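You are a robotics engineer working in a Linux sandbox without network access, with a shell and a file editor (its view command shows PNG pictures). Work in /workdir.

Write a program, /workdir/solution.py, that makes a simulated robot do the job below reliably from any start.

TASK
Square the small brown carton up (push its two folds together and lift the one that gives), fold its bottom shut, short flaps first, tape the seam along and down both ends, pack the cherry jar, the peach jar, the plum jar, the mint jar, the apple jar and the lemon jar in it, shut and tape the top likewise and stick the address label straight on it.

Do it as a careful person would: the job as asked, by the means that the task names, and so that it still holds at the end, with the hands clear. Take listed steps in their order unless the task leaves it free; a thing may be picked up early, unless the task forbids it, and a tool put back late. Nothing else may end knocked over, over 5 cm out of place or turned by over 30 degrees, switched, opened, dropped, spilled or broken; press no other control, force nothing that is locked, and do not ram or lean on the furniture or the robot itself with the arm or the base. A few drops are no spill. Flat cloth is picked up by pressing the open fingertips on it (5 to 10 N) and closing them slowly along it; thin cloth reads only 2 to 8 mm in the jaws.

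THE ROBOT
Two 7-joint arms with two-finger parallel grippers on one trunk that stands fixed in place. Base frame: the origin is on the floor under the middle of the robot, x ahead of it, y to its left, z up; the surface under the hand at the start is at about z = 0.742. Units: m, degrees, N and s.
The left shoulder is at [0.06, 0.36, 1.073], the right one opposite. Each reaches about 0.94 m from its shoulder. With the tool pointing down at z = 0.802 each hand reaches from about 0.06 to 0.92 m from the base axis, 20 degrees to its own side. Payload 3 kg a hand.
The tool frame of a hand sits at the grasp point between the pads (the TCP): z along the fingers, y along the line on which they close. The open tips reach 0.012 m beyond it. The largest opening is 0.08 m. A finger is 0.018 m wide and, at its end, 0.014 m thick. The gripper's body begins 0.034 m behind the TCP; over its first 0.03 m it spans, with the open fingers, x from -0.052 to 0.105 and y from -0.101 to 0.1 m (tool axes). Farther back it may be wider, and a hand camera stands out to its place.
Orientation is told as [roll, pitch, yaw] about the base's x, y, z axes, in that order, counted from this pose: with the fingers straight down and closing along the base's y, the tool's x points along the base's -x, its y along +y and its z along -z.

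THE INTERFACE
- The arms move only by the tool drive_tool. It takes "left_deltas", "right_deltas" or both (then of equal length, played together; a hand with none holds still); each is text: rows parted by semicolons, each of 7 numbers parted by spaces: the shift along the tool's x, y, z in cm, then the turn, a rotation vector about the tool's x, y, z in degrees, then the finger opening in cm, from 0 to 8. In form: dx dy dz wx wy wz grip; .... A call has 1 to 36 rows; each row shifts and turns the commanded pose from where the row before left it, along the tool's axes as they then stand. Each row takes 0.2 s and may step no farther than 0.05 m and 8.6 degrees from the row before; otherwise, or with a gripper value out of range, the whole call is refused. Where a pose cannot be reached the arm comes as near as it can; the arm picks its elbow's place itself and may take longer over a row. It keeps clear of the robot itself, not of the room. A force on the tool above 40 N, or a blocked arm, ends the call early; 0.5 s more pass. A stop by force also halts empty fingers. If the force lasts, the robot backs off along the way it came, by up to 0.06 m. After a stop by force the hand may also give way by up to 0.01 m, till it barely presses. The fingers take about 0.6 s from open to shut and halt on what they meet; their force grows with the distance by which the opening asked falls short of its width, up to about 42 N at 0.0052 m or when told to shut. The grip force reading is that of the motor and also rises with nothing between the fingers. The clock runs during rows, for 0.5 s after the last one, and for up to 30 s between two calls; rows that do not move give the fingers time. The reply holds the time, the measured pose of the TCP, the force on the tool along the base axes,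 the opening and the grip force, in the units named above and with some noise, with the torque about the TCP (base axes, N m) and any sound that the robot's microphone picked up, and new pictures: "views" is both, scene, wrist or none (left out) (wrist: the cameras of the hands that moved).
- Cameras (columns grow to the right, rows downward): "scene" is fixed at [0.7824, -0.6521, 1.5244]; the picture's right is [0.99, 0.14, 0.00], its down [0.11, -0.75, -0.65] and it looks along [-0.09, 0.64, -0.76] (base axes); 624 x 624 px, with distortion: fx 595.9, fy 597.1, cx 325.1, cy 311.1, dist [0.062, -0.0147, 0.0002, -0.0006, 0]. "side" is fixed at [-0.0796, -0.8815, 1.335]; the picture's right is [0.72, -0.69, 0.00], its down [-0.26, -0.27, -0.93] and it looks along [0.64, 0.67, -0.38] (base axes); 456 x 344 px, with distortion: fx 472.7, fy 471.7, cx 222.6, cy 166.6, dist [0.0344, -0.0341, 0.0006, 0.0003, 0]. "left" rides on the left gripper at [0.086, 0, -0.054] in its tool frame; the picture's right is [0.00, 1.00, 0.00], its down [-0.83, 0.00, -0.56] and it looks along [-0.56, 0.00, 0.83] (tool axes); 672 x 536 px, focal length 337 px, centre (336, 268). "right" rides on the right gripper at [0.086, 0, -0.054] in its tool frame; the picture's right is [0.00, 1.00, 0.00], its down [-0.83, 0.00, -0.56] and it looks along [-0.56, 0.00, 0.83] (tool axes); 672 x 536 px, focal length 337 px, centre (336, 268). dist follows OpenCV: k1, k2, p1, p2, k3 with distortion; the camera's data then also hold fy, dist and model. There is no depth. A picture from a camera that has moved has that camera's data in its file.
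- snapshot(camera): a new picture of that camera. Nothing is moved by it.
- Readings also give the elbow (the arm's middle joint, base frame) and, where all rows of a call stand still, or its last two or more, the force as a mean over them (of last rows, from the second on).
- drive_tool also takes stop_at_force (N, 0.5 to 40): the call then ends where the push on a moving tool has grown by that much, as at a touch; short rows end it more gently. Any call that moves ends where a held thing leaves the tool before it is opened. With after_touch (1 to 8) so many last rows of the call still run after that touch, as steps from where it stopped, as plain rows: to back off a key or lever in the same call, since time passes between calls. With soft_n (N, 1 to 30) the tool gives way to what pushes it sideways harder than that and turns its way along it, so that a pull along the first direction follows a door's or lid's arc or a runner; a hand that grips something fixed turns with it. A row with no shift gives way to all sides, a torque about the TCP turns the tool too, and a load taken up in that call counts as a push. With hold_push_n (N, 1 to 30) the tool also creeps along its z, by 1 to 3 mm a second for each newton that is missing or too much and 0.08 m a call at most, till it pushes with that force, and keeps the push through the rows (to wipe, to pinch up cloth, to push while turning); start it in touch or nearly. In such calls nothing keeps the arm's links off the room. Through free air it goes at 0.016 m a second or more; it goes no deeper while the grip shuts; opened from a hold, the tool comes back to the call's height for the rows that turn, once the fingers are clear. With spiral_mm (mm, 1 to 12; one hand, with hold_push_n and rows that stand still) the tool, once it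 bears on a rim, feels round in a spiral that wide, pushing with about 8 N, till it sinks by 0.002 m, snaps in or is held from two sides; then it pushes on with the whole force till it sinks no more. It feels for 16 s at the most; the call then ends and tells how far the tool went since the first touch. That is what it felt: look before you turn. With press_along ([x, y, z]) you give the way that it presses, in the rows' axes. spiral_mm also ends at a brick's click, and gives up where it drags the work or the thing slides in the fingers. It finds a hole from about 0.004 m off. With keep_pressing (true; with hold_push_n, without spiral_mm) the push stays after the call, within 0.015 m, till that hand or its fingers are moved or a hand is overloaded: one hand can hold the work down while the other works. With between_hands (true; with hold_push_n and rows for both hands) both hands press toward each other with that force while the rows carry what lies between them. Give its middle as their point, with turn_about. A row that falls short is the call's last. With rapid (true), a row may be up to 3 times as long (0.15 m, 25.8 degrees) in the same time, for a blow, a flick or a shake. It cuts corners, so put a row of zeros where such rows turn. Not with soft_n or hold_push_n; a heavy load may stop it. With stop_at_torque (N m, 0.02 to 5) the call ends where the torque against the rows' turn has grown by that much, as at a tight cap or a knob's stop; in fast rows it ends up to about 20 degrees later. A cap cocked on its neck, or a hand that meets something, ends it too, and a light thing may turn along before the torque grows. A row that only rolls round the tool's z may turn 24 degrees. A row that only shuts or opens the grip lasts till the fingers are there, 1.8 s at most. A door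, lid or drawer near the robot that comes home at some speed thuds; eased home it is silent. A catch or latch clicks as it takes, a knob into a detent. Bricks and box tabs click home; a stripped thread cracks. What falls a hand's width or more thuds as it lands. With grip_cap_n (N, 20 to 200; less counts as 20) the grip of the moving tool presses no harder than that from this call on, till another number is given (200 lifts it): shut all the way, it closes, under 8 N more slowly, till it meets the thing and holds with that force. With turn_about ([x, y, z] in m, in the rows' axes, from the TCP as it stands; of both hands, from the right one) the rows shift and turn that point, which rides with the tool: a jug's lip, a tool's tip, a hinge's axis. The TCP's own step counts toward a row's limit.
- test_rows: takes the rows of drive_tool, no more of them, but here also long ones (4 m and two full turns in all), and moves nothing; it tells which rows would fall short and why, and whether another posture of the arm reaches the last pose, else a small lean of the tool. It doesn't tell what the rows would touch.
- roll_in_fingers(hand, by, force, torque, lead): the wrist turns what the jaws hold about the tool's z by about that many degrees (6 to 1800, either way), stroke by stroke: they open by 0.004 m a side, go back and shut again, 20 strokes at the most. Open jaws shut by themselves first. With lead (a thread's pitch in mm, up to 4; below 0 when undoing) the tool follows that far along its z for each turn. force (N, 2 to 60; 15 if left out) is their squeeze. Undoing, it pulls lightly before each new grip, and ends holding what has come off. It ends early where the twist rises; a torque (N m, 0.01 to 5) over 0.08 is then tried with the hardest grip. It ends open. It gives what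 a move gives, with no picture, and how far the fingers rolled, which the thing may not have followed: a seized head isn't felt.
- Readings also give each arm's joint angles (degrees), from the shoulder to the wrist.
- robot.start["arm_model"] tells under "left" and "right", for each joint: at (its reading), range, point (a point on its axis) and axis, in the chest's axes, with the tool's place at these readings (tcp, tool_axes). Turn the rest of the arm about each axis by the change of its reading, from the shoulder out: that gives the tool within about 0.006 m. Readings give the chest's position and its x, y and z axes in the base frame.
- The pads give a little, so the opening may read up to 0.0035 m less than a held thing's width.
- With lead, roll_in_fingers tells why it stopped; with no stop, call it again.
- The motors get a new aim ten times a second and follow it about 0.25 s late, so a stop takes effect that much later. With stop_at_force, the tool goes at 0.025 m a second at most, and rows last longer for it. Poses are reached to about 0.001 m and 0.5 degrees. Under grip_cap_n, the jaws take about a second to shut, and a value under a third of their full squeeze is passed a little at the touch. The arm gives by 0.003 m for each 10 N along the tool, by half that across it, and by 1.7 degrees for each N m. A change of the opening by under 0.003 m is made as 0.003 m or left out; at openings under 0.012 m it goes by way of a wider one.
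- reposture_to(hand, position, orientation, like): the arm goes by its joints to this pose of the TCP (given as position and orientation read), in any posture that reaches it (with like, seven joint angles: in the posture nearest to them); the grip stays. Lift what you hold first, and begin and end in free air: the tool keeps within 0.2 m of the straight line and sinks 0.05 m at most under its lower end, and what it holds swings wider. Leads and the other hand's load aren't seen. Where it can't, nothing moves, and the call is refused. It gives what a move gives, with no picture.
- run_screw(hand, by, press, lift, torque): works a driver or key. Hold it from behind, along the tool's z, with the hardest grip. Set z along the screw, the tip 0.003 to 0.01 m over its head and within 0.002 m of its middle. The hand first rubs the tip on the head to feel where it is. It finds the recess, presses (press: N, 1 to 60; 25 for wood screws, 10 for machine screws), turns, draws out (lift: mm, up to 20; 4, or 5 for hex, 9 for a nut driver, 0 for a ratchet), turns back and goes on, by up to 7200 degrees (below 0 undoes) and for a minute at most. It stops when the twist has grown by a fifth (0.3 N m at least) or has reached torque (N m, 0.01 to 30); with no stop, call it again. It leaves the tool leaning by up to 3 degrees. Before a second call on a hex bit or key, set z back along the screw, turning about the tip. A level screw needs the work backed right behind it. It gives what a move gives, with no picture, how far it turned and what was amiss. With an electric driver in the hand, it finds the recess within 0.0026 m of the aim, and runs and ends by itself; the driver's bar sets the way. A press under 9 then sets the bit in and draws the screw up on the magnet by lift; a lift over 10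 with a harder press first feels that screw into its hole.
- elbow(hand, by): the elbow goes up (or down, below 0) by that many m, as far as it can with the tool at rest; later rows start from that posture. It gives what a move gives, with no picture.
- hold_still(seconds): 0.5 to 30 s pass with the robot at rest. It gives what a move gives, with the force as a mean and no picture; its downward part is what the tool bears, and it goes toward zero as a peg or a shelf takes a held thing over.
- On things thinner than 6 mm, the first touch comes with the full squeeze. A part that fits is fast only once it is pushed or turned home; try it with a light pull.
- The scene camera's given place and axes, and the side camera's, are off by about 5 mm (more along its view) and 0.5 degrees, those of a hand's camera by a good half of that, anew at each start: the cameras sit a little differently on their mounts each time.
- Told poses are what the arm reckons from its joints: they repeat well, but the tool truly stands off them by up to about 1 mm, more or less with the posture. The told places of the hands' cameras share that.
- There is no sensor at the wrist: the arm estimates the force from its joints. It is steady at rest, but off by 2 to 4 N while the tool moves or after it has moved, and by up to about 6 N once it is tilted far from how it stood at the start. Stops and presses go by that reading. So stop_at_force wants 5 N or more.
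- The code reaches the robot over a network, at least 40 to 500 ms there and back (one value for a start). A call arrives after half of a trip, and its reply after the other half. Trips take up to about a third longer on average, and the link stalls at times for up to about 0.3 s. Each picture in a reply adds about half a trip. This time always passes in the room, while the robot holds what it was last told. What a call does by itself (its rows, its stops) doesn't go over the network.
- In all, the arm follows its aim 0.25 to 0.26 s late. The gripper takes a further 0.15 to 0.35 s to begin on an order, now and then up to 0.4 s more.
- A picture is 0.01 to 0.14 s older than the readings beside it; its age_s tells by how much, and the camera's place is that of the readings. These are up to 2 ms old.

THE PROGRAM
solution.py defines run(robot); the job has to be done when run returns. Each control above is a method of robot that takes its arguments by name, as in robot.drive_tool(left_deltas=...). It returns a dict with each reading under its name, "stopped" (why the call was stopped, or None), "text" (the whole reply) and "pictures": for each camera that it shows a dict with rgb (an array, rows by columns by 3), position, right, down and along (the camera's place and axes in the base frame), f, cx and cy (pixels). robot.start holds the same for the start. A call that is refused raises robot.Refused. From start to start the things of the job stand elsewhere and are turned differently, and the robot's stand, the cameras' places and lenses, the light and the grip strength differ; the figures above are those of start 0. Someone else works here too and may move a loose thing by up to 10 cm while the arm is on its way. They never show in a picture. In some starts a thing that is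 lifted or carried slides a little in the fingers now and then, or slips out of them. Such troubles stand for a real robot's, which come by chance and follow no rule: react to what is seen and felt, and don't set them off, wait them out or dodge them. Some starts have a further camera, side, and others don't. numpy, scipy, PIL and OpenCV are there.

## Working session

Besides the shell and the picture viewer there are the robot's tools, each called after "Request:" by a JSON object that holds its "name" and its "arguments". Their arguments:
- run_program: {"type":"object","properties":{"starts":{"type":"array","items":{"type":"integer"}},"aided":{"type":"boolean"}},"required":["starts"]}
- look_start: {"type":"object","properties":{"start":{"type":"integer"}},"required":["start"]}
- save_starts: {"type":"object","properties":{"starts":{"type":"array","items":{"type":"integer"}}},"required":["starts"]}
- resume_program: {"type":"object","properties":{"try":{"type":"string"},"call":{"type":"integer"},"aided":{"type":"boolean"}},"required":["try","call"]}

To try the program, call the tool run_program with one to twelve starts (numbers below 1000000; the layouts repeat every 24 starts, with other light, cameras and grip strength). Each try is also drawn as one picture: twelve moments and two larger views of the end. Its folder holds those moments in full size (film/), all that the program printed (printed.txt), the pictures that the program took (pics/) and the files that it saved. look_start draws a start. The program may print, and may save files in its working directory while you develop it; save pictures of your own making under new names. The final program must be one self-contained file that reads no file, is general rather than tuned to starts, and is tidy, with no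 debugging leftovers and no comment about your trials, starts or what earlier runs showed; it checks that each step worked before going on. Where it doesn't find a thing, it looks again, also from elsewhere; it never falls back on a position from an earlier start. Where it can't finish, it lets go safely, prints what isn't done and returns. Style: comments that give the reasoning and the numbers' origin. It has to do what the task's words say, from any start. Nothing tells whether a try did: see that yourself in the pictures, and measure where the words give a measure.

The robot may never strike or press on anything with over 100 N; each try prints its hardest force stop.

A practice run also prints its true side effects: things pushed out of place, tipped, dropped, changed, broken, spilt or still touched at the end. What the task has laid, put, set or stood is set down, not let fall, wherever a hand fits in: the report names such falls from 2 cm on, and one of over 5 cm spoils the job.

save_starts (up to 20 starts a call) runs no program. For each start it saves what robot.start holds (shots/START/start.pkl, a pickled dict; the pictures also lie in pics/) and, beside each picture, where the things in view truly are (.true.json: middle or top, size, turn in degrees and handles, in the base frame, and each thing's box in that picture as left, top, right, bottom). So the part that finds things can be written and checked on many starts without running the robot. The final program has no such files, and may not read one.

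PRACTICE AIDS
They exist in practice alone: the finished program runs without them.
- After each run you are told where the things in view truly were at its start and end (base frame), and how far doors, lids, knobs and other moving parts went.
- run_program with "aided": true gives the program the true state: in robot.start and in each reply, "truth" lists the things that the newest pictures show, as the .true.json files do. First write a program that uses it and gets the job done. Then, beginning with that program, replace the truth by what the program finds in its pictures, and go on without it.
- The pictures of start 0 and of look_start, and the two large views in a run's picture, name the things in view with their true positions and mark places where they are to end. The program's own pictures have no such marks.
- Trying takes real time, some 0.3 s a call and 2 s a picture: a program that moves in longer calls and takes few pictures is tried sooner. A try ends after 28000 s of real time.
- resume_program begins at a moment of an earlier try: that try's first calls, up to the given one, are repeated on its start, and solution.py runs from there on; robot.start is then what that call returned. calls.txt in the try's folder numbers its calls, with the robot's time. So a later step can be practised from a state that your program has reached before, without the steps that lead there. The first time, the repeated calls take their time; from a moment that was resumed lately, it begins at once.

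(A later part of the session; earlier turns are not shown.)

```bash
cd /workdir && cat src/b_see.py
```

```text
# ---------------------------------------------------------------- seeing

class View:
    """A hand camera's picture. Pixels that show the robot's hands are NaN."""

    def __init__(self, hand, picture, hiding, mount):
        self.hand, self.focal = hand, picture["f"]
        self.centre = vec(picture["cx"], picture["cy"])
        self.told_place = np.array(picture["position"], float)
        self.told_axes = np.column_stack([picture["right"], picture["down"], picture["along"]])
        self.remount(mount)
        self.rgb = picture["rgb"].astype(np.float32)
        hidden = np.zeros(self.rgb.shape[:2], np.uint8)
        for corners in hiding:
            corners = corners[(corners - self.place) @ self.axes[:, 2] > 0.02]
            if len(corners) > 2:
                cv2.fillConvexPoly(hidden, cv2.convexHull(self.pixels(corners).astype(np.int32)), 1)
        self.rgb[hidden > 0] = np.nan

    def remount(self, mount):
        """mount: how the camera truly sits against its told place, a shift and a turn in its own axes."""
        self.place = self.told_place + self.told_axes @ mount[:3]
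        self.axes = self.told_axes @ Rotation.from_rotvec(mount[3:], degrees=True).as_matrix()

    def pixels(self, points):
        rays = (points - self.place) @ self.axes
        return self.centre + self.focal * rays[..., :2] / np.maximum(rays[..., 2:], 1e-3)

    def cast(self, pixel, z):
        ray = self.axes @ np.append((pixel - self.centre) / self.focal, 1.0)
        return self.place + ray * (z - self.place[2]) / ray[2]

    def colours(self, points):
        """The colours seen at a two-dimensional array of points."""
        uv = np.clip(self.pixels(points), -9, 9999).astype(np.float32)
        return cv2.remap(self.rgb, uv, None, cv2.INTER_LINEAR, borderValue=(np.nan,) * 3)


def level_grid(middle, reach, z, step):
    xs, ys = (np.arange(c - r, c + r, step) for c, r in zip(middle, np.broadcast_to(reach, 2)))
    return np.stack([*np.meshgrid(xs, ys, indexing="ij"), np.full((len(xs), len(ys)), z)], -1)


def circle(radius, count):
    angles = np.arange(count) * 360 / count
    return radius * np.column_stack([cos(angles), sin(angles), 0 * angles])


# Each of these rises where the named thing begins, whatever the exposure and the colour cast.

def cardness(rgb):
    """Card is brighter and yellower than wood, and yellower than glare."""
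    return (2 * rgb[..., 1] - 0.7 * rgb[..., 0] - rgb[..., 2]) / 60


def redness(rgb):
    return 4 * (rgb[..., 0] + rgb[..., 2] - 2 * rgb[..., 1]) / (rgb.sum(-1) + 60)


def greyness(rgb):
    """Grey paper against reddish wood."""
    return (2 * rgb[..., 1] - 1.4 * rgb[..., 0]) / 60


def whiteness(rgb):
    return rgb.min(-1) / 100


CORNERS = ((1, -1), (1, 1), (-1, 1), (-1, -1))  # of a rectangle, anticlockwise


def edge(start, end, count=20):
    """Points along a straight edge with their outward direction, for an outline run anticlockwise."""
    start, end = np.array(start, float), np.array(end, float)
    shares = (np.arange(count) + 1) / (count + 1)
    outward = np.cross(end - start, Z)
    return np.array([(start + (end - start) * s, outward / norm(outward)) for s in shares])


def search_outline(views, outline, feature, z, middle, reach, headings, step=0.003):
    """The pose (x, y, heading) near the middle at which the outline best follows the pictures' edges."""
    half = int(norm(outline[:, 0, :2]).max() / step) + 2
    grid = level_grid(middle, np.add(reach, half * step), z, step)
    layers, scores = np.round(outline[:, 0, 2] / 0.015), [0] * len(headings)
    for layer in set(layers):  # the pictures are laid on each height that the outline has
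        part = outline[layers == layer]
        slopes = np.zeros((2, *grid.shape[:2]), np.float32)
        for view in views:
            level = cv2.GaussianBlur(feature(view.colours(grid + part[:, 0, 2].mean() * Z)), (0, 0), 1.2)
            slope = np.nan_to_num(np.gradient(level))
            # Saturated, so that a long faint edge counts for more than a short glaring one.
            slopes += slope / (np.hypot(*slope) + 0.05)
        for (index, heading), axis in product(enumerate(headings), range(2)):
            points, outward = (part @ turn(Z, heading).T).transpose(1, 0, 2)
            kernel = np.zeros((2 * half + 1,) * 2, np.float32)
            np.add.at(kernel, tuple(np.round(points[:, :2] / step).astype(int).T + half), -outward[:, axis])
            scores[index] += cv2.filter2D(slopes[axis], -1, kernel)[half:-half, half:-half]
    index, i, j = np.unravel_index(np.argmax(scores), np.shape(scores))
    return vec(*grid[i + half, j + half, :2], headings[index])


def fit_outline(views, shape, feature, z, guess, spread):
    """Moves an outline onto the nearest edges in the pictures.

    guess holds x, y, heading and then the arguments of shape; spread is how far each may be off.
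    Returns the fitted values and the share of the visible outline that lies on an edge.
    """
    def placed(values):
        frame, outline = Frame(*values[:3], z), shape(*values[3:])
        return frame.world(outline[:, 0]), outline[:, 1] @ frame.axes.T

    guess, spread = np.array(guess, float), np.array(spread, float)
    values, share = guess, 0.0
    for reach in (0.012, 0.006, 0.004):
        points, outward = placed(values)
        offsets = np.arange(-reach - 0.002, reach + 0.00201, 0.0005)
        sideways = np.cross(Z, outward)
        found, visible = [], 0
        for view in views:
            lines = points[:, None] + outward[:, None] * offsets[:, None]
            level = sum(feature(view.colours(lines + sideways[:, None] * s)) for s in (-0.002, 0, 0.002)) / 3
            level = cv2.blur(np.nan_to_num(level, nan=1e4), (3, 1))
            fall = level[:, :-6] - level[:, 6:]  # over 3 mm, which spans a blurred edge
            seen = level.max(1) < 100
            peak = (fall * (1 - 0.4 * (offsets[3:-3] / reach) ** 2)).argmax(1)
            usable = seen & (fall.max(1) > 0.08)
            pixel = view.pixels(points + outward * offsets[3:-3][peak, None])
            tangent = view.pixels(points + sideways * 0.001) - view.pixels(points)
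            across = tangent[:, ::-1] * (1, -1) / norm(tangent)[:, None]
            # Scaled so that the misses come out in metres at the thing.
            across *= ((points - view.place) @ view.axes[:, 2] / view.focal)[:, None]
            found.append((view, usable, pixel, across))
            visible += seen.sum()

        def misses(trial):
            moved = placed(trial)[0]
            return np.concatenate([((v.pixels(moved) - p) * a).sum(1)[u] for v, u, p, a in found])

        def cost(trial):
            return np.append(misses(trial) / (reach / 6), (trial - guess) / spread)

        values = least_squares(cost, values, loss="cauchy", x_scale=spread, max_nfev=15).x
        # An outline that is mostly hidden cannot reach a good share.
        share = (abs(misses(values)) < 0.002).sum() / max(visible, 0.45 * len(points))
    return values, share


def find_lids(view, middle, reach, z):
    """Upright jars in one picture: a list of (pixel of the lid's middle, its ring's tint)."""
    step = 0.0015
    grid = level_grid(middle, reach, z, step)
    blue = view.colours(grid)[..., 2]

    def shifted(offset):
        shift = np.float32([[1, 0, -offset[1] / step], [0, 1, -offset[0] / step]])
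        return cv2.warpAffine(blue, shift, blue.shape[::-1], borderValue=np.nan)

    # Going outward, a lid is white, has a coloured ring, is white again and has a golden rim. Blue shows all that.
    score = 0
    for way in circle(1.0, 16):
        inner, ring, outer, rim, beyond = (shifted(way * r) for r in LID_RADII)
        score = score + np.tanh(((inner + outer) / 2 - ring) / 8) + 0.6 * np.tanh((outer - rim) / 25)
        score = score + 0.6 * np.tanh((inner - beyond) / 25)
    score = np.nan_to_num(score / 16)
    lids, brightest = [], np.nanpercentile(view.rgb[::4, ::4], 95, (0, 1)).min()
    while score.max() > 0.8 and len(lids) < 12:
        i, j = np.unravel_index(score.argmax(), score.shape)
        score[max(i - 20, 0):i + 21, max(j - 20, 0):j + 21] = 0
        near = level_grid(grid[i, j, :2], 0.0024, z, 0.0002).reshape(-1, 3)
        rgb = np.array([view.colours(near[:, None] + circle(r, 24)) for r in LID_RADII])
        inner, ring, outer, rim, beyond = rgb[..., 2]
        depth = (inner + outer) / 2 - ring
        k = np.nan_to_num((np.sqrt(np.maximum(depth, 0)) + 0.3 * np.sqrt(np.maximum(outer - rim, 0))).mean(1)).argmax()
        white = np.percentile(rgb[0, k], 70, 0)
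        band = np.percentile(outer[k], 15) / white[2]  # it is white all round, unlike a jar's label
        ringed = (np.minimum(inner, outer) - ring > -2)[k].mean() > 0.55 and np.percentile(depth[k], 20) > 2
        # Glare or blur wipes out a yellow ring. What is left is a white spot, sharper and brighter than a gleam.
        spot = (inner - beyond > 0.21 * white[2])[k].mean() > 0.85 and band > 0.6
        bright = white.min() > max(0.78 * brightest, 0.68 * white.max())
        if bright and (spot or ringed and depth[k].mean() > 5 and band > 0.4):
            lids.append((view.pixels(near[k]), np.maximum(1 - np.median(rgb[1, k], 0) / white, 0.02 * Z)))
    return lids


# Direction of the light that each lid's ring takes away (red, green, blue), in the task's order.
JAR_TINTS = {"cherry": (0.36, 0.67, 0.65), "peach": (0.14, 0.40, 0.91), "plum": (0.53, 0.63, 0.57),
             "mint": (0.60, 0.33, 0.72), "apple": (0.42, 0.59, 0.69), "lemon": (0.09, 0.17, 0.98)}
# In a bright picture the orange ring looks yellow. The share of green in the jam's colour still tells them apart.
JAM_GREEN = {"cherry": 0.2, "peach": 0.3, "plum": 0.23, "mint": 0.5, "apple": 0.29, "lemon": 0.4}


def gather_lids(views, middle, reach, z=TABLE + JAR_H):
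    """Groups the lids of several pictures by place: one list of (view, pixel, tint) for each jar."""
    groups = []
    for view in views:
        for pixel, tint in find_lids(view, middle, reach, z):
            place = view.cast(pixel, TABLE + JAR_H)
            same = [group for group in groups if norm(lid_place(group) - place) < 0.02]
            if same:
                same[0].append((view, pixel, tint))
            else:
                groups.append([(view, pixel, tint)])
    return groups


def lid_place(group):
    places = np.array([view.cast(pixel, TABLE + JAR_H) for view, pixel, _ in group])
    ranges = norm(places - [view.place for view, _, _ in group])
    return np.average(places, 0, ranges ** -4)  # near, steep views are much the better ones


def jam_green(group):
    """The paler half of what the cameras see of a jar's side is its label and gleam, and is left out."""
    ring, depths = lid_place(group) + circle(JAR_R, 36), vec(0.022, 0.03, 0.038, 0.046)[:, None, None]
    seen = [view.colours(ring[np.argsort(norm(ring - view.place))[:11]] - depths * Z) for view, _, _ in group]
    rgb = np.reshape(seen, (-1, 3)) + 4
    paleness = rgb.min(1) / rgb.max(1)
    return np.median((rgb[:, 1] / rgb.sum(1))[paleness <= np.nanmedian(paleness)])


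def name_jars(groups, names, places=None):
    """Gives each name the group whose ring and jam have the best fitting colours, and which is near its old place."""
    if not groups or not names:
        return {}
    tints = np.array([sum(tint for _, _, tint in group) for group in groups])
    cost = norm((tints / norm(tints)[:, None])[None] - np.array([JAR_TINTS[name] for name in names])[:, None])
    greens = np.subtract.outer([JAM_GREEN[name] for name in names], [jam_green(group) for group in groups])
    cost += 2 * np.nan_to_num(abs(greens), nan=0.05)
    cost += [0.5 / len(group) for group in groups]  # a lid that one picture alone shows may be none
    if places:
        cost += [[norm(lid_place(group) - places[name]) > 0.13 for group in groups] for name in names]
    return {names[row]: groups[column] for row, column in zip(*linear_sum_assignment(cost))}


def find_fallen_jar(views, name, middle, reach):
    """A jar on its side shows a pale neck between its jam and its golden lid. Returns its Frame, lid ahead, or None."""
    # Four bands over its upper half, each at a distance from its middle and with a radius: foot, shoulder, neck, lid.
    bands = np.array([(a, r * sin(angle), r * cos(angle)) for angle in range(-75, 76, 25)
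                      for a, r in ((-0.022, JAR_R), (0.008, JAR_R), (0.0145, 0.0205), (0.022, JAR_R))])
    jam = 1 - 0.93 * np.divide(JAR_TINTS[name], max(JAR_TINTS[name]))  # the ring's colour, but deeper
    hues = np.array([jam / jam.max(), jam / jam.max(), (1, 1, 1), (1, 0.8, 0.35)])
    z = TABLE + JAR_R + 0.005  # it lies on the table or on the flat carton
    middles, headings = level_grid(middle[:2], reach, z, 0.003).reshape(-1, 3), range(0, 360, 10)
    scores = np.zeros((len(headings), len(middles)))
    for (index, heading), view in product(enumerate(headings), views):
        rgb = view.colours(middles[:, None] + bands @ turn(Z, heading).T).reshape(len(middles), -1, 4, 3) + 4
        rgb /= rgb.max(-1, keepdims=True)
        _, shoulder, neck, lid = rgb.min(-1).mean(1).T
        paler = np.maximum(neck - np.maximum(shoulder, lid), 0)
        scores[index] += np.nan_to_num(paler * np.exp(-norm(rgb - hues).mean(1).sum(1))) / len(views)
    index, best = np.unravel_index(scores.argmax(), scores.shape)
    return Frame(*middles[best, :2], headings[index], z) if scores.max() > 0.055 else None  # a jar gives 0.1 to 0.3


def fit_mounts(groups):
    """How each hand camera truly sits: a lid must come out at the same place from every side."""
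    spread = np.repeat([0.002, 0.25], 3)  # the told mounts are off by about 3 mm and 0.3 degrees in all

    def cost(values):
        mounts = dict(zip(HANDS, values.reshape(2, 6) * spread))
        misses = []
        for group in groups:
            for view, _, _ in group:
                view.remount(mounts[view.hand])
            place = lid_place(group)
            misses += [(view.pixels(place) - pixel) / 0.5 for view, pixel, _ in group]
        return np.concatenate([values, *misses])

    values = least_squares(cost, np.zeros(12), loss="soft_l1", f_scale=2.0).x
    return dict(zip(HANDS, values.reshape(2, 6) * spread))


# The flat carton's frame has its origin midway between the folds, with the bottom flaps toward -a.
FOLD = 0.18                            # from there to each fold
FLAT_DEPTH = WALL_H / 2 + FLAP + 0.0005  # and to the long flaps' edges


def lying_outline(angle=2.0):
    """The upper layer of the lying carton, opened by this angle: a level long wall and a sloping short one."""
    a, n = FLAT_DEPTH, FOLD - CARD
    short = a - np.interp(angle, [2, 10], [0, 0.0035])  # when flat, the longer flap shows from underneath
    low, high = 0.004, 0.0045 + 2 * HALF_W * sin(angle)
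    right = -n + 2 * HALF_W * (1 - cos(angle))
    ridge = right + 2 * HALF_L - 0.008
    return np.vstack([edge((a, n, low), (-a, n, low), 30), edge((-a, right, high), (a, right, high), 30),
                      edge((-a, ridge, high), (-a, right, high)), edge((a, right, high), (a, ridge, high)),
                      edge((-short, n, low), (-short, ridge, high), 14),
                      edge((short, ridge, high), (short, n, low), 14)])


def top_outline(left=90.0, right=90.0, skew=0.0):
    """The long flaps of a standing carton, about their creases. 90 is shut, 0 upright, -90 spread out."""
    edges = []
    for side, angle in ((1, left), (-1, right)):
        crease = vec(side * HALF_W * sin(skew), side * HALF_W * cos(skew), 0)
        rim = crease + FLAP * vec(0, -side * sin(angle), cos(angle))
        inner, outer = (rim, crease + side * Y * CARD / 2) if angle > 0 else (crease, rim)
        end = side * X * (HALF_L - CARD / 2)
        corners = [inner + end, outer + end, outer - end, inner - end]
        edges += [edge(corners[i], corners[i + 1], count=count) for i, count in enumerate((12, 24, 12))]
    return np.vstack(edges)


def rim_outline(lean=0.0, skew=0.0):
    """The edges of the four open flaps. The short ones stand upright, the long ones lean outward."""
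    corners = [vec(a * HALF_L + n * HALF_W * sin(skew), n * HALF_W * cos(skew), FLAP) for a, n in CORNERS]
    shifts = [FLAP * vec(0, n * sin(lean), cos(lean) - 1) * abs(n) for n in (-1, 0, 1, 0)]
    return np.vstack([edge(corners[i - 1] + shift, corners[i] + shift) for i, shift in enumerate(shifts)])


# The tape gun lies on its side. Its frame has a along the handle and its origin at the handle's mid height.
GUN_Z = TABLE + 0.029
GUN_HUB, GUN_ROLLER, ROLLER_R = vec(0.129, 0.028, 0.026), vec(0.235, -0.032, 0), 0.0115
HANDLE_FIT = [0.012], [0.003]  # the handle is tall and looks wider from the side, so its half width is fitted too


def gun_outline(half_width):
    """The red parts: the handle and the hub of the roll."""
    ways, w = circle(1.0, 30), half_width
    return np.vstack([edge((-0.055, -w, 0), (0.045, -w, 0), count=16), edge((0.045, w, 0), (-0.055, w, 0), count=16),
                      edge((-0.058, w, 0.006), (-0.058, -w, 0.006), count=10),
                      np.stack([GUN_HUB + 0.036 * ways, ways], 1)])


def hub_is_up(views, gun):
    """On a gun that stands on edge the handle alone fits the outline. The hub's redness is over 1, wood's under 0.5."""
    return np.nanmedian([redness(view.colours(gun.world(GUN_HUB + circle(0.028, 12)[None]))) for view in views]) > 0.75


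def hub_rim(picture):
    """How far the held gun's red hub reaches along a fan of rays in the picture. It is 4 cm from the camera."""
    angles, lengths = np.arange(0, 100, 10), np.arange(0, 440, 2)
    rays = (130, 80) + lengths[:, None] * np.column_stack([cos(angles), sin(angles)])[:, None]
    rgb = cv2.blur(cv2.remap(picture["rgb"], rays.astype(np.float32), None, cv2.INTER_LINEAR), (3, 1)) + 1.0
    yellow = (rgb[..., 1] - rgb[..., 2]) / rgb[..., 0]
    return lengths[(yellow[:, 5:] - yellow[:, :-5]).argmax(1)]  # the tape begins there


def tape_contrast(views, box, places):
    """How much more amber than the card beside it the carton's middle line is at places (a, h)."""
    ns = vec(-0.046, -0.04, 0.04, 0.046, -0.012, -0.004, 0.004, 0.012)
    points = box.world(np.array([[(a, n, h) for n in ns] for a, h in places]))
    rgb = np.array([view.colours(points) for view in views])
    amber = (rgb[..., 0] - rgb[..., 2]) / (rgb[..., 0] + rgb[..., 2] + 20)
    return np.nanmax(np.nanmean(amber[..., 4:], 2) - np.nanmean(amber[..., :4], 2), 0)  # one view is free of glare


def label_outline():
    corners = [(a * LABEL_L / 2, n * LABEL_W / 2, 0) for a, n in CORNERS]
    return np.vstack([edge(corners[i - 1], corners[i], count=15) for i in range(4)])


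# The leaflet leans back on a stand. Its frame has its origin at the middle of its foot.
LEAFLET_HALF, LEAFLET_SLOPE = 0.21, 0.63


def leaflet_outline():
    w, top = LEAFLET_HALF, vec(LEAFLET_SLOPE, 0, 1) * 0.025
    return np.vstack([edge(w * Y, -w * Y, 60), edge(-w * Y, top - w * Y, 12), edge(top + w * Y, w * Y, 12)])


def table_edges(views, middle):
    """x of the table's front edge and y of its right and left ends, found outward from the y middle."""
    step = 0.002
    grid = level_grid((0.65, middle), (0.2, 0.75), TABLE, step)
    rgb = np.array([view.colours(grid) for view in views])
    wood = np.nanmax((rgb[..., 0] - rgb[..., 2]) / (rgb[..., 0] + rgb[..., 2] + 20), 0)  # one view is free of glare
    # The wall and the next table are not brown; things on the table hide only part of a line across it.
    brown = np.nanpercentile(wood[len(wood) // 3:], 60, 0)
    plain = np.flatnonzero(cv2.blur(np.nan_to_num(brown), (1, 9))[:, 0] < 0.6 * np.nanmedian(brown))
    ys = grid[0, :, 1]
    right = max(ys[plain][ys[plain] < middle - 0.3], default=ys[0])
    left = min(ys[plain][ys[plain] > middle + 0.3], default=ys[-1])
    # The floor is wooden too, but darker.
    light = np.log(rgb.sum(-1) + 30)[:, :, (ys > right) & (ys < left)]
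    rise = np.nan_to_num(np.nanmedian(light[:, 4:] - light[:, :-4], (0, 2)))
    return grid[rise.argmax() + 2, 0, 0], right, left


def locate(views, shape, feature, z, near, reach, swing, extra=(), extra_spread=()):
    """A thing within reach and swing of the pose near: its Frame, its shape's values, the fit's share."""
    headings = near[2] + np.arange(-swing, swing + 0.1, 3)
    starts = (search_outline(views, shape(*extra), feature, z, near[:2], reach, headings), near)
    values, share = max((fit_outline(views, shape, feature, z, [*start, *extra], [0.01, 0.01, 4, *extra_spread])
                         for start in starts), key=lambda fit: fit[1])
    return Frame(*values[:3], z), values[3:], share
```

```bash
cd /workdir && cat src/a_base.py src/c_arms.py
```

```text
"""Squares up a flat carton, tapes it, packs six jars in it, shuts it and labels it.

Units are metres and degrees, finger openings in moves are in cm. All is found with the two hand
cameras; contact is felt as lag, the distance by which a compliant arm stays behind its aim.
"""
import warnings
from contextlib import suppress
from functools import partial
from itertools import product

import cv2
import numpy as np
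from scipy.optimize import least_squares, linear_sum_assignment
from scipy.spatial.transform import Rotation

warnings.filterwarnings("ignore")  # gimbal lock of level hands, means over hidden pixels

X, Y, Z = np.eye(3)
HANDS = ("left", "right")
SIDE = {"left": 1, "right": -1}
TABLE = 0.742  # height of the work surface, from the robot's description
TIP = 0.012    # the fingertips reach this far beyond the TCP

# Sizes of the things, as they measure in the pictures.
HALF_L, HALF_W = 0.107, 0.0765  # from the carton's middle to the middle of its walls
WALL_H, FLAP, CARD = 0.09, 0.076, 0.003
JAR_R, JAR_H = 0.023, 0.056
LID_RADII = 0.0112, 0.0146, 0.0172, 0.0203, 0.025  # in the white, on the ring, in the white, on the rim, beyond
LABEL_L, LABEL_W = 0.114, 0.076
LABEL_Z = TABLE + 0.075         # the label lies on top of its feeder


class Trouble(Exception):
    """A step did not work."""


class Slipped(Trouble):
    """A held thing left the fingers."""


class Jolted(Trouble):
    """The force on a hand stopped the arms."""


class Cramped(Trouble):
    """The hand does not get at a thing."""


def other(hand):
    return HANDS[hand == "left"]


def vec(*values):
    return np.array(values, float)


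def sin(angle):
    return np.sin(np.radians(angle))


def cos(angle):
    return np.cos(np.radians(angle))


def norm(v):
    return np.linalg.norm(v, axis=-1)


def turn(axis, angle):
    return Rotation.from_rotvec(np.asarray(axis, float) / norm(axis) * np.radians(angle)).as_matrix()


DOWN = np.diag([-1.0, 1.0, -1.0])  # the tool's axes at orientation [0, 0, 0]


def down(yaw=0.0, roll=0.0, pitch=0.0):
    """Fingers down and turned by yaw, then leant about the base's x (roll) and y (pitch)."""
    return turn(Y, pitch) @ turn(X, roll) @ turn(Z, yaw) @ DOWN


def box_corners(xs, ys, zs):
    return np.array([(x, y, z) for x in xs for y in ys for z in zs], float)


class Frame:
    """A level frame: a runs along the heading, n to its left, h up."""

    def __init__(self, x, y, heading, z):
        self.origin, self.heading = vec(x, y, z), heading
        self.axes = turn(Z, heading)
        self.along, self.left = self.axes[:, 0], self.axes[:, 1]

    def at(self, a, n, h=0.0):
        return self.origin + self.axes @ vec(a, n, h)

    def world(self, points):
        return self.origin + points @ self.axes.T

    def local(self, points):
        return (points - self.origin) @ self.axes

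    def down(self, yaw=0.0, roll=0.0, pitch=0.0):
        return self.axes @ down(yaw, roll, pitch)

    @property
    def pose(self):
        return vec(*self.origin[:2], self.heading)


# ---------------------------------------------------------------- moving

SHOULDER = {"left": vec(0.06, 0.36, 1.073), "right": vec(0.06, -0.36, 1.073)}
CREEP = 0.002  # a row's step onto something stiff: a touch at 3 cm/s already jolts the arm with 40 N


class Pose:
    """Where a hand is to be: the TCP's place, the tool's axes and the finger opening."""

    def __init__(self, place, axes, grip):
        self.place, self.axes, self.grip = np.array(place, float), axes, grip

    def __add__(self, shift):
        return Pose(self.place + shift, self.axes, self.grip)

    def __sub__(self, shift):
        return self + -shift

    def opened(self, grip):
        return Pose(self.place, self.axes, grip)

    def raised_to(self, z):
        return self + Z * max(z - self.place[2], 0)

    def turned(self, rotation, pivot):
        return Pose(pivot + rotation @ (self.place - pivot), rotation @ self.axes, self.grip)

    def world(self, points):
        return self.place + points @ self.axes.T


def point_at(place, point, axes, grip):
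    """The pose that brings a point which rides with the tool to a place."""
    return Pose(place - axes @ point, axes, grip)


def touching(place, normal, axes, grip):
    """The pose in which the fingertips' nearest corners just touch a plane at a place."""
    half = grip / 200
    corners = box_corners((-0.009, 0.009), (-half - 0.014, -half, half, half + 0.014), (TIP,)) @ axes.T
    heights = corners @ normal
    nearest = np.average(corners, 0, np.exp((heights.min() - heights) / 0.002))
    return Pose(place - nearest - normal * (heights.min() - nearest @ normal), axes, grip)


def hand_parts(grip):
    """The hand as convex parts in tool axes, from the robot's description and its pictures."""
    xs, half = (-0.009, 0.009), grip / 200
    finger = np.vstack([box_corners(xs, (half, half + 0.014), (TIP, 0)),
                        box_corners(xs, (half, half + 0.013, half + 0.026), (-0.02, -0.034))])
    boxes = [((-0.031, 0.031), (-0.05, 0.05), (-0.1, -0.034)), ((-0.022, 0.022), (-0.101, 0.101), (-0.1, -0.034)),
             ((-0.052, -0.028), (-0.016, 0.016), (-0.077, -0.04)),   # a lump opposite the camera
             ((0.079, 0.105), (-0.013, 0.013), (-0.075, -0.049)),    # the camera
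             ((0.03, 0.08), (-0.01, 0.01), (-0.085, -0.07)),         # its bracket
             ((-0.045, 0.045), (-0.045, 0.045), (-0.25, -0.1))]      # the wrist
    return [finger, finger * (1, -1, 1)] + [
        box_corners(*(np.linspace(low, high, int((high - low) / 0.02) + 2) for low, high in box)) for box in boxes]


def wrist_of(hand, pose):
    """By the arm's model the wrist lies 0.21 m behind the TCP and 0.088 m aside, toward the shoulder."""
    aside = ((SHOULDER[hand] - pose.place) @ pose.axes)[:2]
    return pose.world(np.append(0.088 * aside / norm(aside), -0.21))


def spare_reach(hand, pose):
    return 0.719 - norm(wrist_of(hand, pose) - SHOULDER[hand])  # the model's arm is that long when stretched


def bearing(hand, place):
    away = place - SHOULDER[hand]
    return np.degrees(np.arctan2(away[1], away[0]))


def yaw_of(hand, pose):
    """The yaw of a hand that points about down, within the turn that its last joint allows (-209 to 119)."""
    yaw, middle = np.degrees(np.arctan2(-pose.axes[0, 1], pose.axes[1, 1])), bearing(hand, pose.place) - 45 * SIDE[hand]
    return middle + (yaw - middle + 180) % 360 - 180


class Arms:
    """Drives the hands through poses. Rows chain from the aim, not from the reading, so a push is kept up."""

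    def __init__(self, robot):
        self.robot, self.reply = robot, robot.start
        self.aim = {hand: self.reading(hand) for hand in HANDS}
        self.mounts = {hand: np.zeros(6) for hand in HANDS}
        self.sounds = ""

    def reading(self, hand):
        axes = Rotation.from_euler("xyz", self.reply[hand + "_orientation"], degrees=True).as_matrix() @ DOWN
        return Pose(self.reply[hand + "_position"], axes, min(100 * self.opening(hand), 8))

    def opening(self, hand):
        return max(self.reply[hand + "_opening"], 0)

    def lag(self, hand, point=np.zeros(3)):
        """How far a point of the tool stays from its aim: about 0.5 mm for each newton."""
        return self.reading(hand).world(point) - self.aim[hand].world(point)

    def note(self, reply, hands, expected_stop=False):
        self.reply = reply
        self.sounds += " ".join(line for line in reply["text"].split("\n") if "heard" in line)
        failed = reply["stopped"] or next((line for line in reply["text"].split("\n") if "short by" in line), None)
        for hand in HANDS if reply["stopped"] else hands if failed else ():  # a stop also drops the other hand's aim
            self.aim[hand] = self.reading(hand).opened(self.aim[hand].grip)
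        if failed and not (expected_stop and reply["stopped"]):
            raise (Slipped if "left the tool" in failed else Jolted if "force" in failed else Trouble)(failed)

    def go(self, hand, *poses, **options):
        self.together({hand: poses}, **options)

    def both(self, poses_of, **options):
        self.together({hand: poses_of(hand) for hand in HANDS}, **options)

    def together(self, ways, step=0.04, swing=8.0, wait=0, **options):
        """Straight from pose to pose, at most step and swing a row, then wait rows at rest."""
        stops = {hand: [self.aim[hand]] for hand in ways}
        for goals in zip(*ways.values()):
            legs = [(hand, stops[hand][-1], goal) for hand, goal in zip(ways, goals)]
            turns = [Rotation.from_matrix(start.axes.T @ goal.axes) for _, start, goal in legs]
            count = max(1, *(norm(goal.place - start.place) / step for _, start, goal in legs),
                        *(np.degrees(rotation.magnitude()) / swing for rotation in turns))
            for share in np.linspace(0, 1, int(np.ceil(count - 1e-6)) + 1)[1:]:
                for (hand, start, goal), rotation in zip(legs, turns):
                    axes = start.axes @ Rotation.from_rotvec(rotation.as_rotvec() * share).as_matrix()
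                    stops[hand].append(Pose(start.place + (goal.place - start.place) * share, axes, goal.grip))
        stops = {hand: poses + poses[-1:] * wait for hand, poses in stops.items()}
        for first in range(0, len(next(iter(stops.values()))) - 1, 36):
            rows = {}
            for hand, poses in stops.items():
                part = poses[first:first + 37]
                rows[hand + "_deltas"] = "; ".join(map(self.row, part, part[1:]))
                self.aim[hand] = part[-1]
            self.note(self.robot.drive_tool(**rows, **options), ways, "stop_at_force" in options)
            if self.reply["stopped"]:
                break

    @staticmethod
    def row(start, goal):
        rotation = Rotation.from_matrix(start.axes.T @ goal.axes).as_rotvec(degrees=True)
        shift = 100 * (goal.place - start.place) @ start.axes
        return " ".join(f"{value:.4f}" for value in (*shift, *rotation, goal.grip))

    def shift(self, hand, by, **options):
        self.go(hand, self.aim[hand] + by, **options)

    def creep(self, hand, *poses, **options):
        """Slowly onto something stiff. If the touch stops the arms even so, both take up their aims once more."""
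        holding = self.aim[other(hand)]
        try:
            self.go(hand, *poses, step=CREEP, wait=2, **options)
        except Jolted:
            self.go(other(hand), holding, step=CREEP)
            self.go(hand, *poses, step=CREEP / 2, wait=2, **options)

    def press(self, hand, direction, lag, point=np.zeros(3)):
        """Moves on till a point of the tool lags by that much. Returns the way to the touch and the aim's whole way."""
        free, width, gone, behind, touches = self.lag(hand, point), self.opening(hand), 0, 0, []
        while behind < lag - 0.0004 and len(touches) < 4:  # what gives way to four pushes would only slide off
            if gone > 0.03:
                raise Trouble("nothing is felt where the carton should be")
            gone += lag - behind
            self.creep(hand, self.aim[hand] + direction * (lag - behind))
            behind = (free - self.lag(hand, point)) @ direction
            if self.aim[hand].grip == 0 and self.opening(hand) > width + 0.0002:
                behind = lag  # what the fingers hold begins to turn in them and so takes no more
            touches += [gone - behind] * int(behind > 0.0018)  # less may be the joints' friction
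        return touches[0], gone

    def set_grip(self, hand, grip, **options):
        self.creep(hand, self.aim[hand].opened(grip), **options)

    def make_fists(self):
        """A row that only shuts the fingers lasts till they are there. Under a cap they would be slow."""
        self.both(lambda hand: [self.aim[hand].opened(0)], wait=1, grip_cap_n=200)

    def repose(self, hand, pose, like=None):
        """Through free air by the joints, into the posture nearest to like; else elbow up."""
        if like is None:
            heading = -SIDE[hand] * bearing(hand, pose.place)
            like = (heading, 15, 0, 115, 0, 52, heading + SIDE[hand] * yaw_of(hand, pose))
        orientation = Rotation.from_matrix(pose.axes @ DOWN).as_euler("xyz", degrees=True).tolist()
        for rise in (0, 0.01, 0.03, 0.06):  # if it finds no way, there may be one that ends a little higher
            goal = pose.opened(self.aim[hand].grip) + rise * Z
            with suppress(self.robot.Refused):
                self.note(self.robot.reposture_to(hand=hand, position=goal.place.tolist(), orientation=orientation,
                                                  like=[float(angle) for angle in like]), [hand])
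                self.aim[hand] = goal
                return
        raise Trouble(f"the {hand} arm finds no way")

    def view(self, hand, picture):
        """A picture with both hands and the other forearm blanked out."""
        margin, hiding = box_corners(*[(-0.004, 0.004)] * 3), []
        for each in HANDS:
            pose = self.reading(each)
            parts = hand_parts(pose.grip)[:5 if each == hand else None]  # the rest lies behind its own camera
            hiding += [pose.world((part[:, None] + margin).reshape(-1, 3)) for part in parts]
            if each != hand:
                joints = (pose.world(-0.21 * Z), self.reply[each + "_elbow"])
                hiding.append(np.vstack([joint + box_corners(*[(-0.07, 0.07)] * 3) for joint in joints]))
        return View(hand, picture, hiding, self.mounts[hand])

    def picture(self, hand):
        return self.robot.snapshot(camera=hand)["pictures"][hand]

    def look(self, *hands):
        return [self.view(hand, self.picture(hand)) for hand in hands]
```

```bash
cd /workdir && cat src/d_room.py src/e_poses.py
```

```text
# ---------------------------------------------------------------- what stands where

TRANSIT = TABLE + 0.19  # the TCP's height on its way: above the upright carton's open flaps
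JAR_OPEN = 6.4          # 9 mm to spare on each side of a jar
PARK_GRIP = -0.008      # the TCP over the lid when a jar is set aside,
PACK_GRIP = 0.004       # and when it is packed: the hand's body must stay above the carton's rim
PARKING = (PARK_GRIP, PACK_GRIP), sorted(range(-44, 45, 4), key=abs)  # the heights and leans open to the former
TWISTS = np.arange(-105, 196, 7.5)  # the hand's yaws against its arm that the last joint allows


def outside(points, frame, *ranges):
    """The distance of points from a rectangle (ranges of a and n) or a box (also of h) in a frame."""
    local = frame.local(points)[..., :len(ranges)]
    low, high = np.transpose(ranges)
    return norm(np.maximum(0, np.maximum(low - local, local - high)))


def upright_grip(place, yaw, lean, grip):
    """Leaning about the line on which the fingers close keeps the pads upright on a jar."""
    return Pose(place, turn(Z, yaw) @ down(pitch=-lean), grip)


class Room:
    """The things on the table as last seen, and the room that they leave for the hands."""

    def __init__(self):
        self.jars = {}      # the middles of the lids, for the jars that are yet to be packed
        self.former = {}    # their old places, till a second look bears out that they were moved
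        self.gun = self.label = self.leaflet = None
        self.carton = None  # while it stands open, with its long flaps spread
        self.front = self.right = self.wall = None

    def roofs(self):
        """What a jar can stand under: the label's free end and the spread flaps, whose last 15 mm give way."""
        roofs = [(self.label, (-LABEL_L / 2, 0), (-LABEL_W / 2, LABEL_W / 2), 0.001)]
        return roofs + [(self.carton, (-HALF_L, HALF_L), (-0.14, 0.14), 0.01)] * bool(self.carton)

    def clearance(self, points, but=(), floor=-1.0):
        """The least distance from points to all that stands there. Roofs count as solid down to floor below them."""
        blocks = [(self.gun, (-0.06, 0.06), (-0.012, 0.012), (-1, 0.018)),
                  (self.gun, (0.06, 0.25), (-0.05, 0.08), (-1, 0.028)),
                  (self.label, (-0.033, 0.086), (-0.06, 0.06), (-1, 0))]  # its feeder
        blocks += [(self.carton, (-0.11, 0.11), (-0.08, 0.08), (-1, FLAP))] * bool(self.carton)
        blocks += [(*roof, (floor, top)) for *roof, top in self.roofs()]
        a, n, h = self.leaflet.local(points).T
        ahead = np.maximum(LEAFLET_SLOPE * h - a, 0) / np.hypot(1, LEAFLET_SLOPE)
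        gaps = [self.wall - points[:, 1], np.hypot(ahead, np.maximum(abs(n) - LEAFLET_HALF, 0))]
        gaps += [outside(points, *block) for block in blocks]
        gaps += [np.hypot(np.maximum(norm((points - lid)[:, :2]) - JAR_R, 0), np.maximum(points[:, 2] - lid[2], 0))
                 for name, lid in self.jars.items() if name not in but]
        return np.min(gaps)

    def room_for(self, pose, but=(), floor=-1.0):
        return self.clearance(pose.world(np.vstack(hand_parts(pose.grip))), but, floor)

    def in_carton(self, place):
        return bool(self.carton) and outside(place, self.carton, (-HALF_L, HALF_L), (-HALF_W, HALF_W)) == 0

    def room_on_way(self, name, lid, pose, way_out):
        """For a hand that comes down way_out from a jar, slides in round it, and leaves with it by the same way."""
        if any(outside(lid + way_out, *roof) < JAR_R + 0.002 for *roof, _ in self.roofs()):
            return 0.0
        gaps = [self.room_for(pose + way_out, [name])]
        for share in (0, 1 / 3, 2 / 3) if way_out.any() else ():
            jar = lid + circle(JAR_R, 12) + (share + 1 / 3) * way_out - 0.01 * Z
            gaps += [self.room_for(pose + share * way_out, [name], -0.012), self.clearance(jar, [name], -0.012)]
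        return min(gaps)

    def jar_grip(self, hand, name, lid, heights, leans, slide=0.0, twists=TWISTS):
        """The handiest way to stand round a jar, as (yaw, lean, height, way out), or None."""
        if self.in_carton(lid):  # it slipped in there: the hand fits in as it does for packing
            a, n, _ = self.carton.local(lid)
            yaw = self.carton.heading + (-50 if abs(a) < 0.02 else 0 if a > 0 else 180)
            return (yaw, leans[0], PACK_GRIP + CARD, 0 * Z) if abs(a) < 0.058 and abs(n) < 0.035 else None
        best, best_score = None, -np.inf
        for height, lean, twist in product(heights, leans, twists):
            # Beyond 12 mm more room is of no use; then the least twist and lean and the deepest grip win.
            cost = 2e-5 * abs(twist) + 1e-4 * abs(lean) + 0.2 * height
            if 0.012 - cost < best_score:
                continue
            yaw = bearing(hand, lid) - SIDE[hand] * twist
            pose, way_out = upright_grip(lid + height * Z, yaw, lean, JAR_OPEN), slide * turn(Z, yaw) @ X
            # Close to the robot a hand that leans would line up with its forearm, where the wrist is singular.
            singular = norm((pose.world(-0.21 * Z) - SHOULDER[hand])[:2]) < 0.45 + 0.004 * abs(lean)
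            spare = min(spare_reach(hand, each) for each in (pose, pose + way_out, pose.raised_to(TRANSIT) + way_out))
            if spare > 0.007 and not singular:
                # The forearm's end bulges by 0.06 to 0.09 m, according to how it is turned.
                bulge = (self.clearance(wrist_of(hand, pose)[None]) - 0.07) / 3
                free = min(self.room_on_way(name, lid, pose, way_out), spare / 2, bulge, 0.012)
                if free > 0.003 and free - cost > best_score:
                    best, best_score = (yaw, lean, height, way_out), free - cost
        return best

    def any_grip(self, hand, name, heights, leans):
        """From under a roof a jar is drawn out level."""
        grips = (self.jar_grip(hand, name, self.jars[name], heights, leans, slide)
                 for slide in (0, 0.02, -0.02, 0.04, -0.04, 0.06, -0.06))
        return next(filter(None, grips), None)

    def notice_jars(self, views, middle, reach, ignore=lambda place: False):
        """Takes the jars' places from new pictures, also of those that were moved. Returns the names seen."""
        seen, strays = {}, []
        for group in gather_lids(views, middle, reach):
            place = lid_place(group)
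            known = [name for name, lid in self.jars.items() if norm(lid - place) < 0.015]
            if known:
                seen[known[0]] = place
                self.former.pop(known[0], None)
            elif not ignore(place):
                strays.append(group)
        missing = [name for name in self.jars if name not in seen]
        for name, group in name_jars(strays, missing, self.jars).items():
            if norm(lid_place(group) - self.jars[name]) < 0.13:  # things are moved by 0.1 m at most
                seen[name] = lid_place(group)
                self.former.setdefault(name, self.jars[name])
        self.jars.update(seen)
        return list(seen)


# ---------------------------------------------------------------- the hands on the carton
# A standing carton's frame has a along the seam, away from the robot, and h = 0 at the long flaps' creases.

BOTTOM_UP = TABLE + FLAP + WALL_H + 0.0005  # it stands on its open top flaps
UPRIGHT = TABLE + WALL_H + 0.0025           # it stands on its shut bottom
PINCH = 0.058                               # a flap is pinched this far from its crease
PINCH_TWIST = 15                            # this slant in the flap's plane keeps the wrist off its singularity


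def squeeze_poses(flat, angle, push, heights):
    """Both hands at the folds of the lying carton when it is open by angle, each aimed push into it.

    The left fingers, shut, block the left fold with the edge of their tips. The right hand hooks the
    right fold with one finger and lifts it round the lower end of the right wall.
    """
    # The rising left wall passes under the lump on the left hand, which then backs off and serves as its stop.
    back = max(0, 0.04 - 0.055 * cos(angle) / sin(angle))
    # The hook stays a little below the fold, so that it cannot slip over it.
    lift = 0.15 * (sin(angle) - sin(2)) - np.interp(angle, [20, 60, 90], [0, 0.004, 0.006])
    inward = 0.15 * (1 - cos(angle)) - np.interp(angle, [10, 90], [0, 0.003])
    blocker = flat.down(-90, np.interp(angle, [10, 30], [-4, 0]))  # once upright, its camera clears the tape gun
    return {"left": point_at(flat.at(0, FOLD + back - push, heights["left"]), vec(-0.009, 0, TIP), blocker, 0),
            "right": point_at(flat.at(0, inward + push - FOLD, heights["right"] + lift), vec(0, -0.04, TIP),
                              flat.down(0, 15), 8)}


def shear_pose(box, hand, angle, offset, lean, reach=PINCH):
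    """A hand on the long flap of a standing carton whose corners stand at angle, offset along that flap.

    The flap is bent outward by lean, or the two hands would not get past each other.
    """
    side = SIDE[hand]
    crease = box.at(side * HALF_W * cos(angle) + offset, side * HALF_W * sin(angle))
    return Pose(crease + reach * Z, box.down(pitch=PINCH_TWIST), 0).turned(turn(box.along, -side * lean), crease)


def flap_way(outward, angle):
    """Along a flap from its crease, and out of its outer face. At 0 it is upright, at 90 shut."""
    return Z * cos(angle) - outward * sin(angle), outward * cos(angle) + Z * sin(angle)


def on_flap(crease, outward, angle, distance, axes, grip, face=1):
    along, normal = flap_way(outward, angle)
    return touching(crease + along * distance + face * normal * CARD / 2, face * normal, axes, grip)


def splay_pose(box, hand, angle):
    """Shut fingers on the inner face of a long flap."""
    side = SIDE[hand]
    axes = box.down(-90 * side, -side * np.interp(angle, [-40, 10], [0, 15]))
    return on_flap(box.at(0, side * HALF_W), side * box.left, angle, 0.06, axes, 0, face=-1)


def crease_pose(box, skew, hand, angle):
    """Shut fingers on the outer face of a short flap: the left hand on the far one, the right on the near one."""
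    side = SIDE[hand]
    # Off the middle the pushes would skew the carton, so the hands make room for each other by leaning apart.
    if hand == "left":
        axes = box.down(-180, np.interp(angle, [0, 80], [-18, -8]), np.interp(angle, [0, 70], [0, 17]))
    else:
        axes = box.down(0, np.interp(angle, [0, 80], [10, 8]), np.interp(angle, [0, 70], [-10, -15]))
    crease = box.at(side * HALF_L, 0, -0.0035)  # a card lower than the long flaps' creases
    distance = np.interp(angle, [-20, 20, 100], [0.063, 0.055, 0.047])
    return on_flap(crease, side * turn(Z, -skew) @ box.along, angle, distance, axes, 0)


def fold_pose(box, hand, angle):
    """Open fingers on the outer face of a long flap. A flap that is spread far rides on their sides."""
    side, left = SIDE[hand], hand == "left"
    lean = np.interp(angle, [-88, -65, 0, 80], [20, 30, 30, 40 if left else 42])  # less at first: the camera is low
    outward, steep = side * box.left, max(angle, -lean)
    crease = box.at(-0.025 if left else 0.035, side * HALF_W)
    crease = crease + FLAP * (flap_way(outward, angle)[0] - flap_way(outward, steep)[0])
    axes = box.down(-90 * side, -side * lean)
    return on_flap(crease, outward, steep, np.interp(angle, [-30, 20], [0.062, 0.042 if left else 0.05]), axes, 8)


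def rim_pose(box, a, n, lean):
    """Open fingers on the carton's top, leaning outward. Their pads grip only up to a lean of 12 degrees."""
    side = np.sign(n)
    return touching(box.at(a, n, CARD / 2), Z, box.down(-90 * side, -lean * side), 8)


def clamp_pose(hand, middle, heading, roll, push):
    """A level hand whose open fingertips press flat on a long wall, where their pads grip."""
    side, axes = SIDE[hand], turn(Z, heading) @ turn(Y, roll)
    place = middle + axes @ Y * side * (HALF_W + CARD / 2 + TIP - push)
    return Pose(place, axes @ np.column_stack([-Z, side * X, -side * Y]), 4)


TAIL = 0.053     # the tape runs a little over half way down each end, as the leaflet shows
GUN_HANDLE = 0.022
# The gun is gripped at the front of its handle, 5 cm behind its balance point. A weak grip would let its nose
# sink; so the hand goes deep and leans back till the lump on its body lies on the handle and props it.
GUN_GRIP, GUN_LEAN = vec(0.05, 0, -0.011), turn(Y, 17)
OVER_HANDLE = (0.01, 0.065), (-0.101, 0.101)  # there the hand's body comes lower than a jar's lid


class GunHold:
    """How the gun sits in the left fingers."""

    def __init__(self, rim=None):
        self.rim = rim    # where the hand's camera saw its hub's rim when it was gripped
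        self.askew = 0.0  # the hand is turned by this much on the handle, in the gun's plane
        self.slid = 0.0   # the gun has slid out by this much toward its nose

    @property
    def axes(self):
        """The tool's, in the gun's frame."""
        return turn(Z, self.askew) @ down(180) @ GUN_LEAN

    @property
    def roller(self):
        """Its place in the tool's axes."""
        return (GUN_ROLLER - GUN_GRIP + self.slid * X) @ self.axes

    def pose(self, box, a, h, pitch, n=0.0):
        """The hand with the roller at a place. At pitch 90 the gun points down, at more back to the robot."""
        pitch = max(pitch, 74 - self.askew)  # the wrist turns no farther
        nose = box.along * cos(pitch) - Z * sin(pitch)
        gun = np.column_stack([nose, np.cross(box.left, nose), box.left])
        return point_at(box.at(a, n, h), self.roller, gun @ self.axes, 0)


def gun_pose(gun):
    """The left hand on the gun where it lies."""
    return Pose(gun.at(*GUN_GRIP), gun.axes @ GunHold().axes, 0)


LABEL_BITE = 0.015  # how far the fingertips reach over the label's end
LABEL_N = -0.034    # it goes on the right top flap, beside the seam, as the leaflet shows


def label_pose(tip, heading, slant, grip):
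    """The right hand, 37 degrees from level and closing up and down, with its fingertips at a place.

    slant turns the fingers to the right in the plane in which they pinch.
    """
    return point_at(tip, TIP * Z, turn(Z, heading) @ down(90, 0, 37 - 90) @ turn(Y, slant), grip)
```

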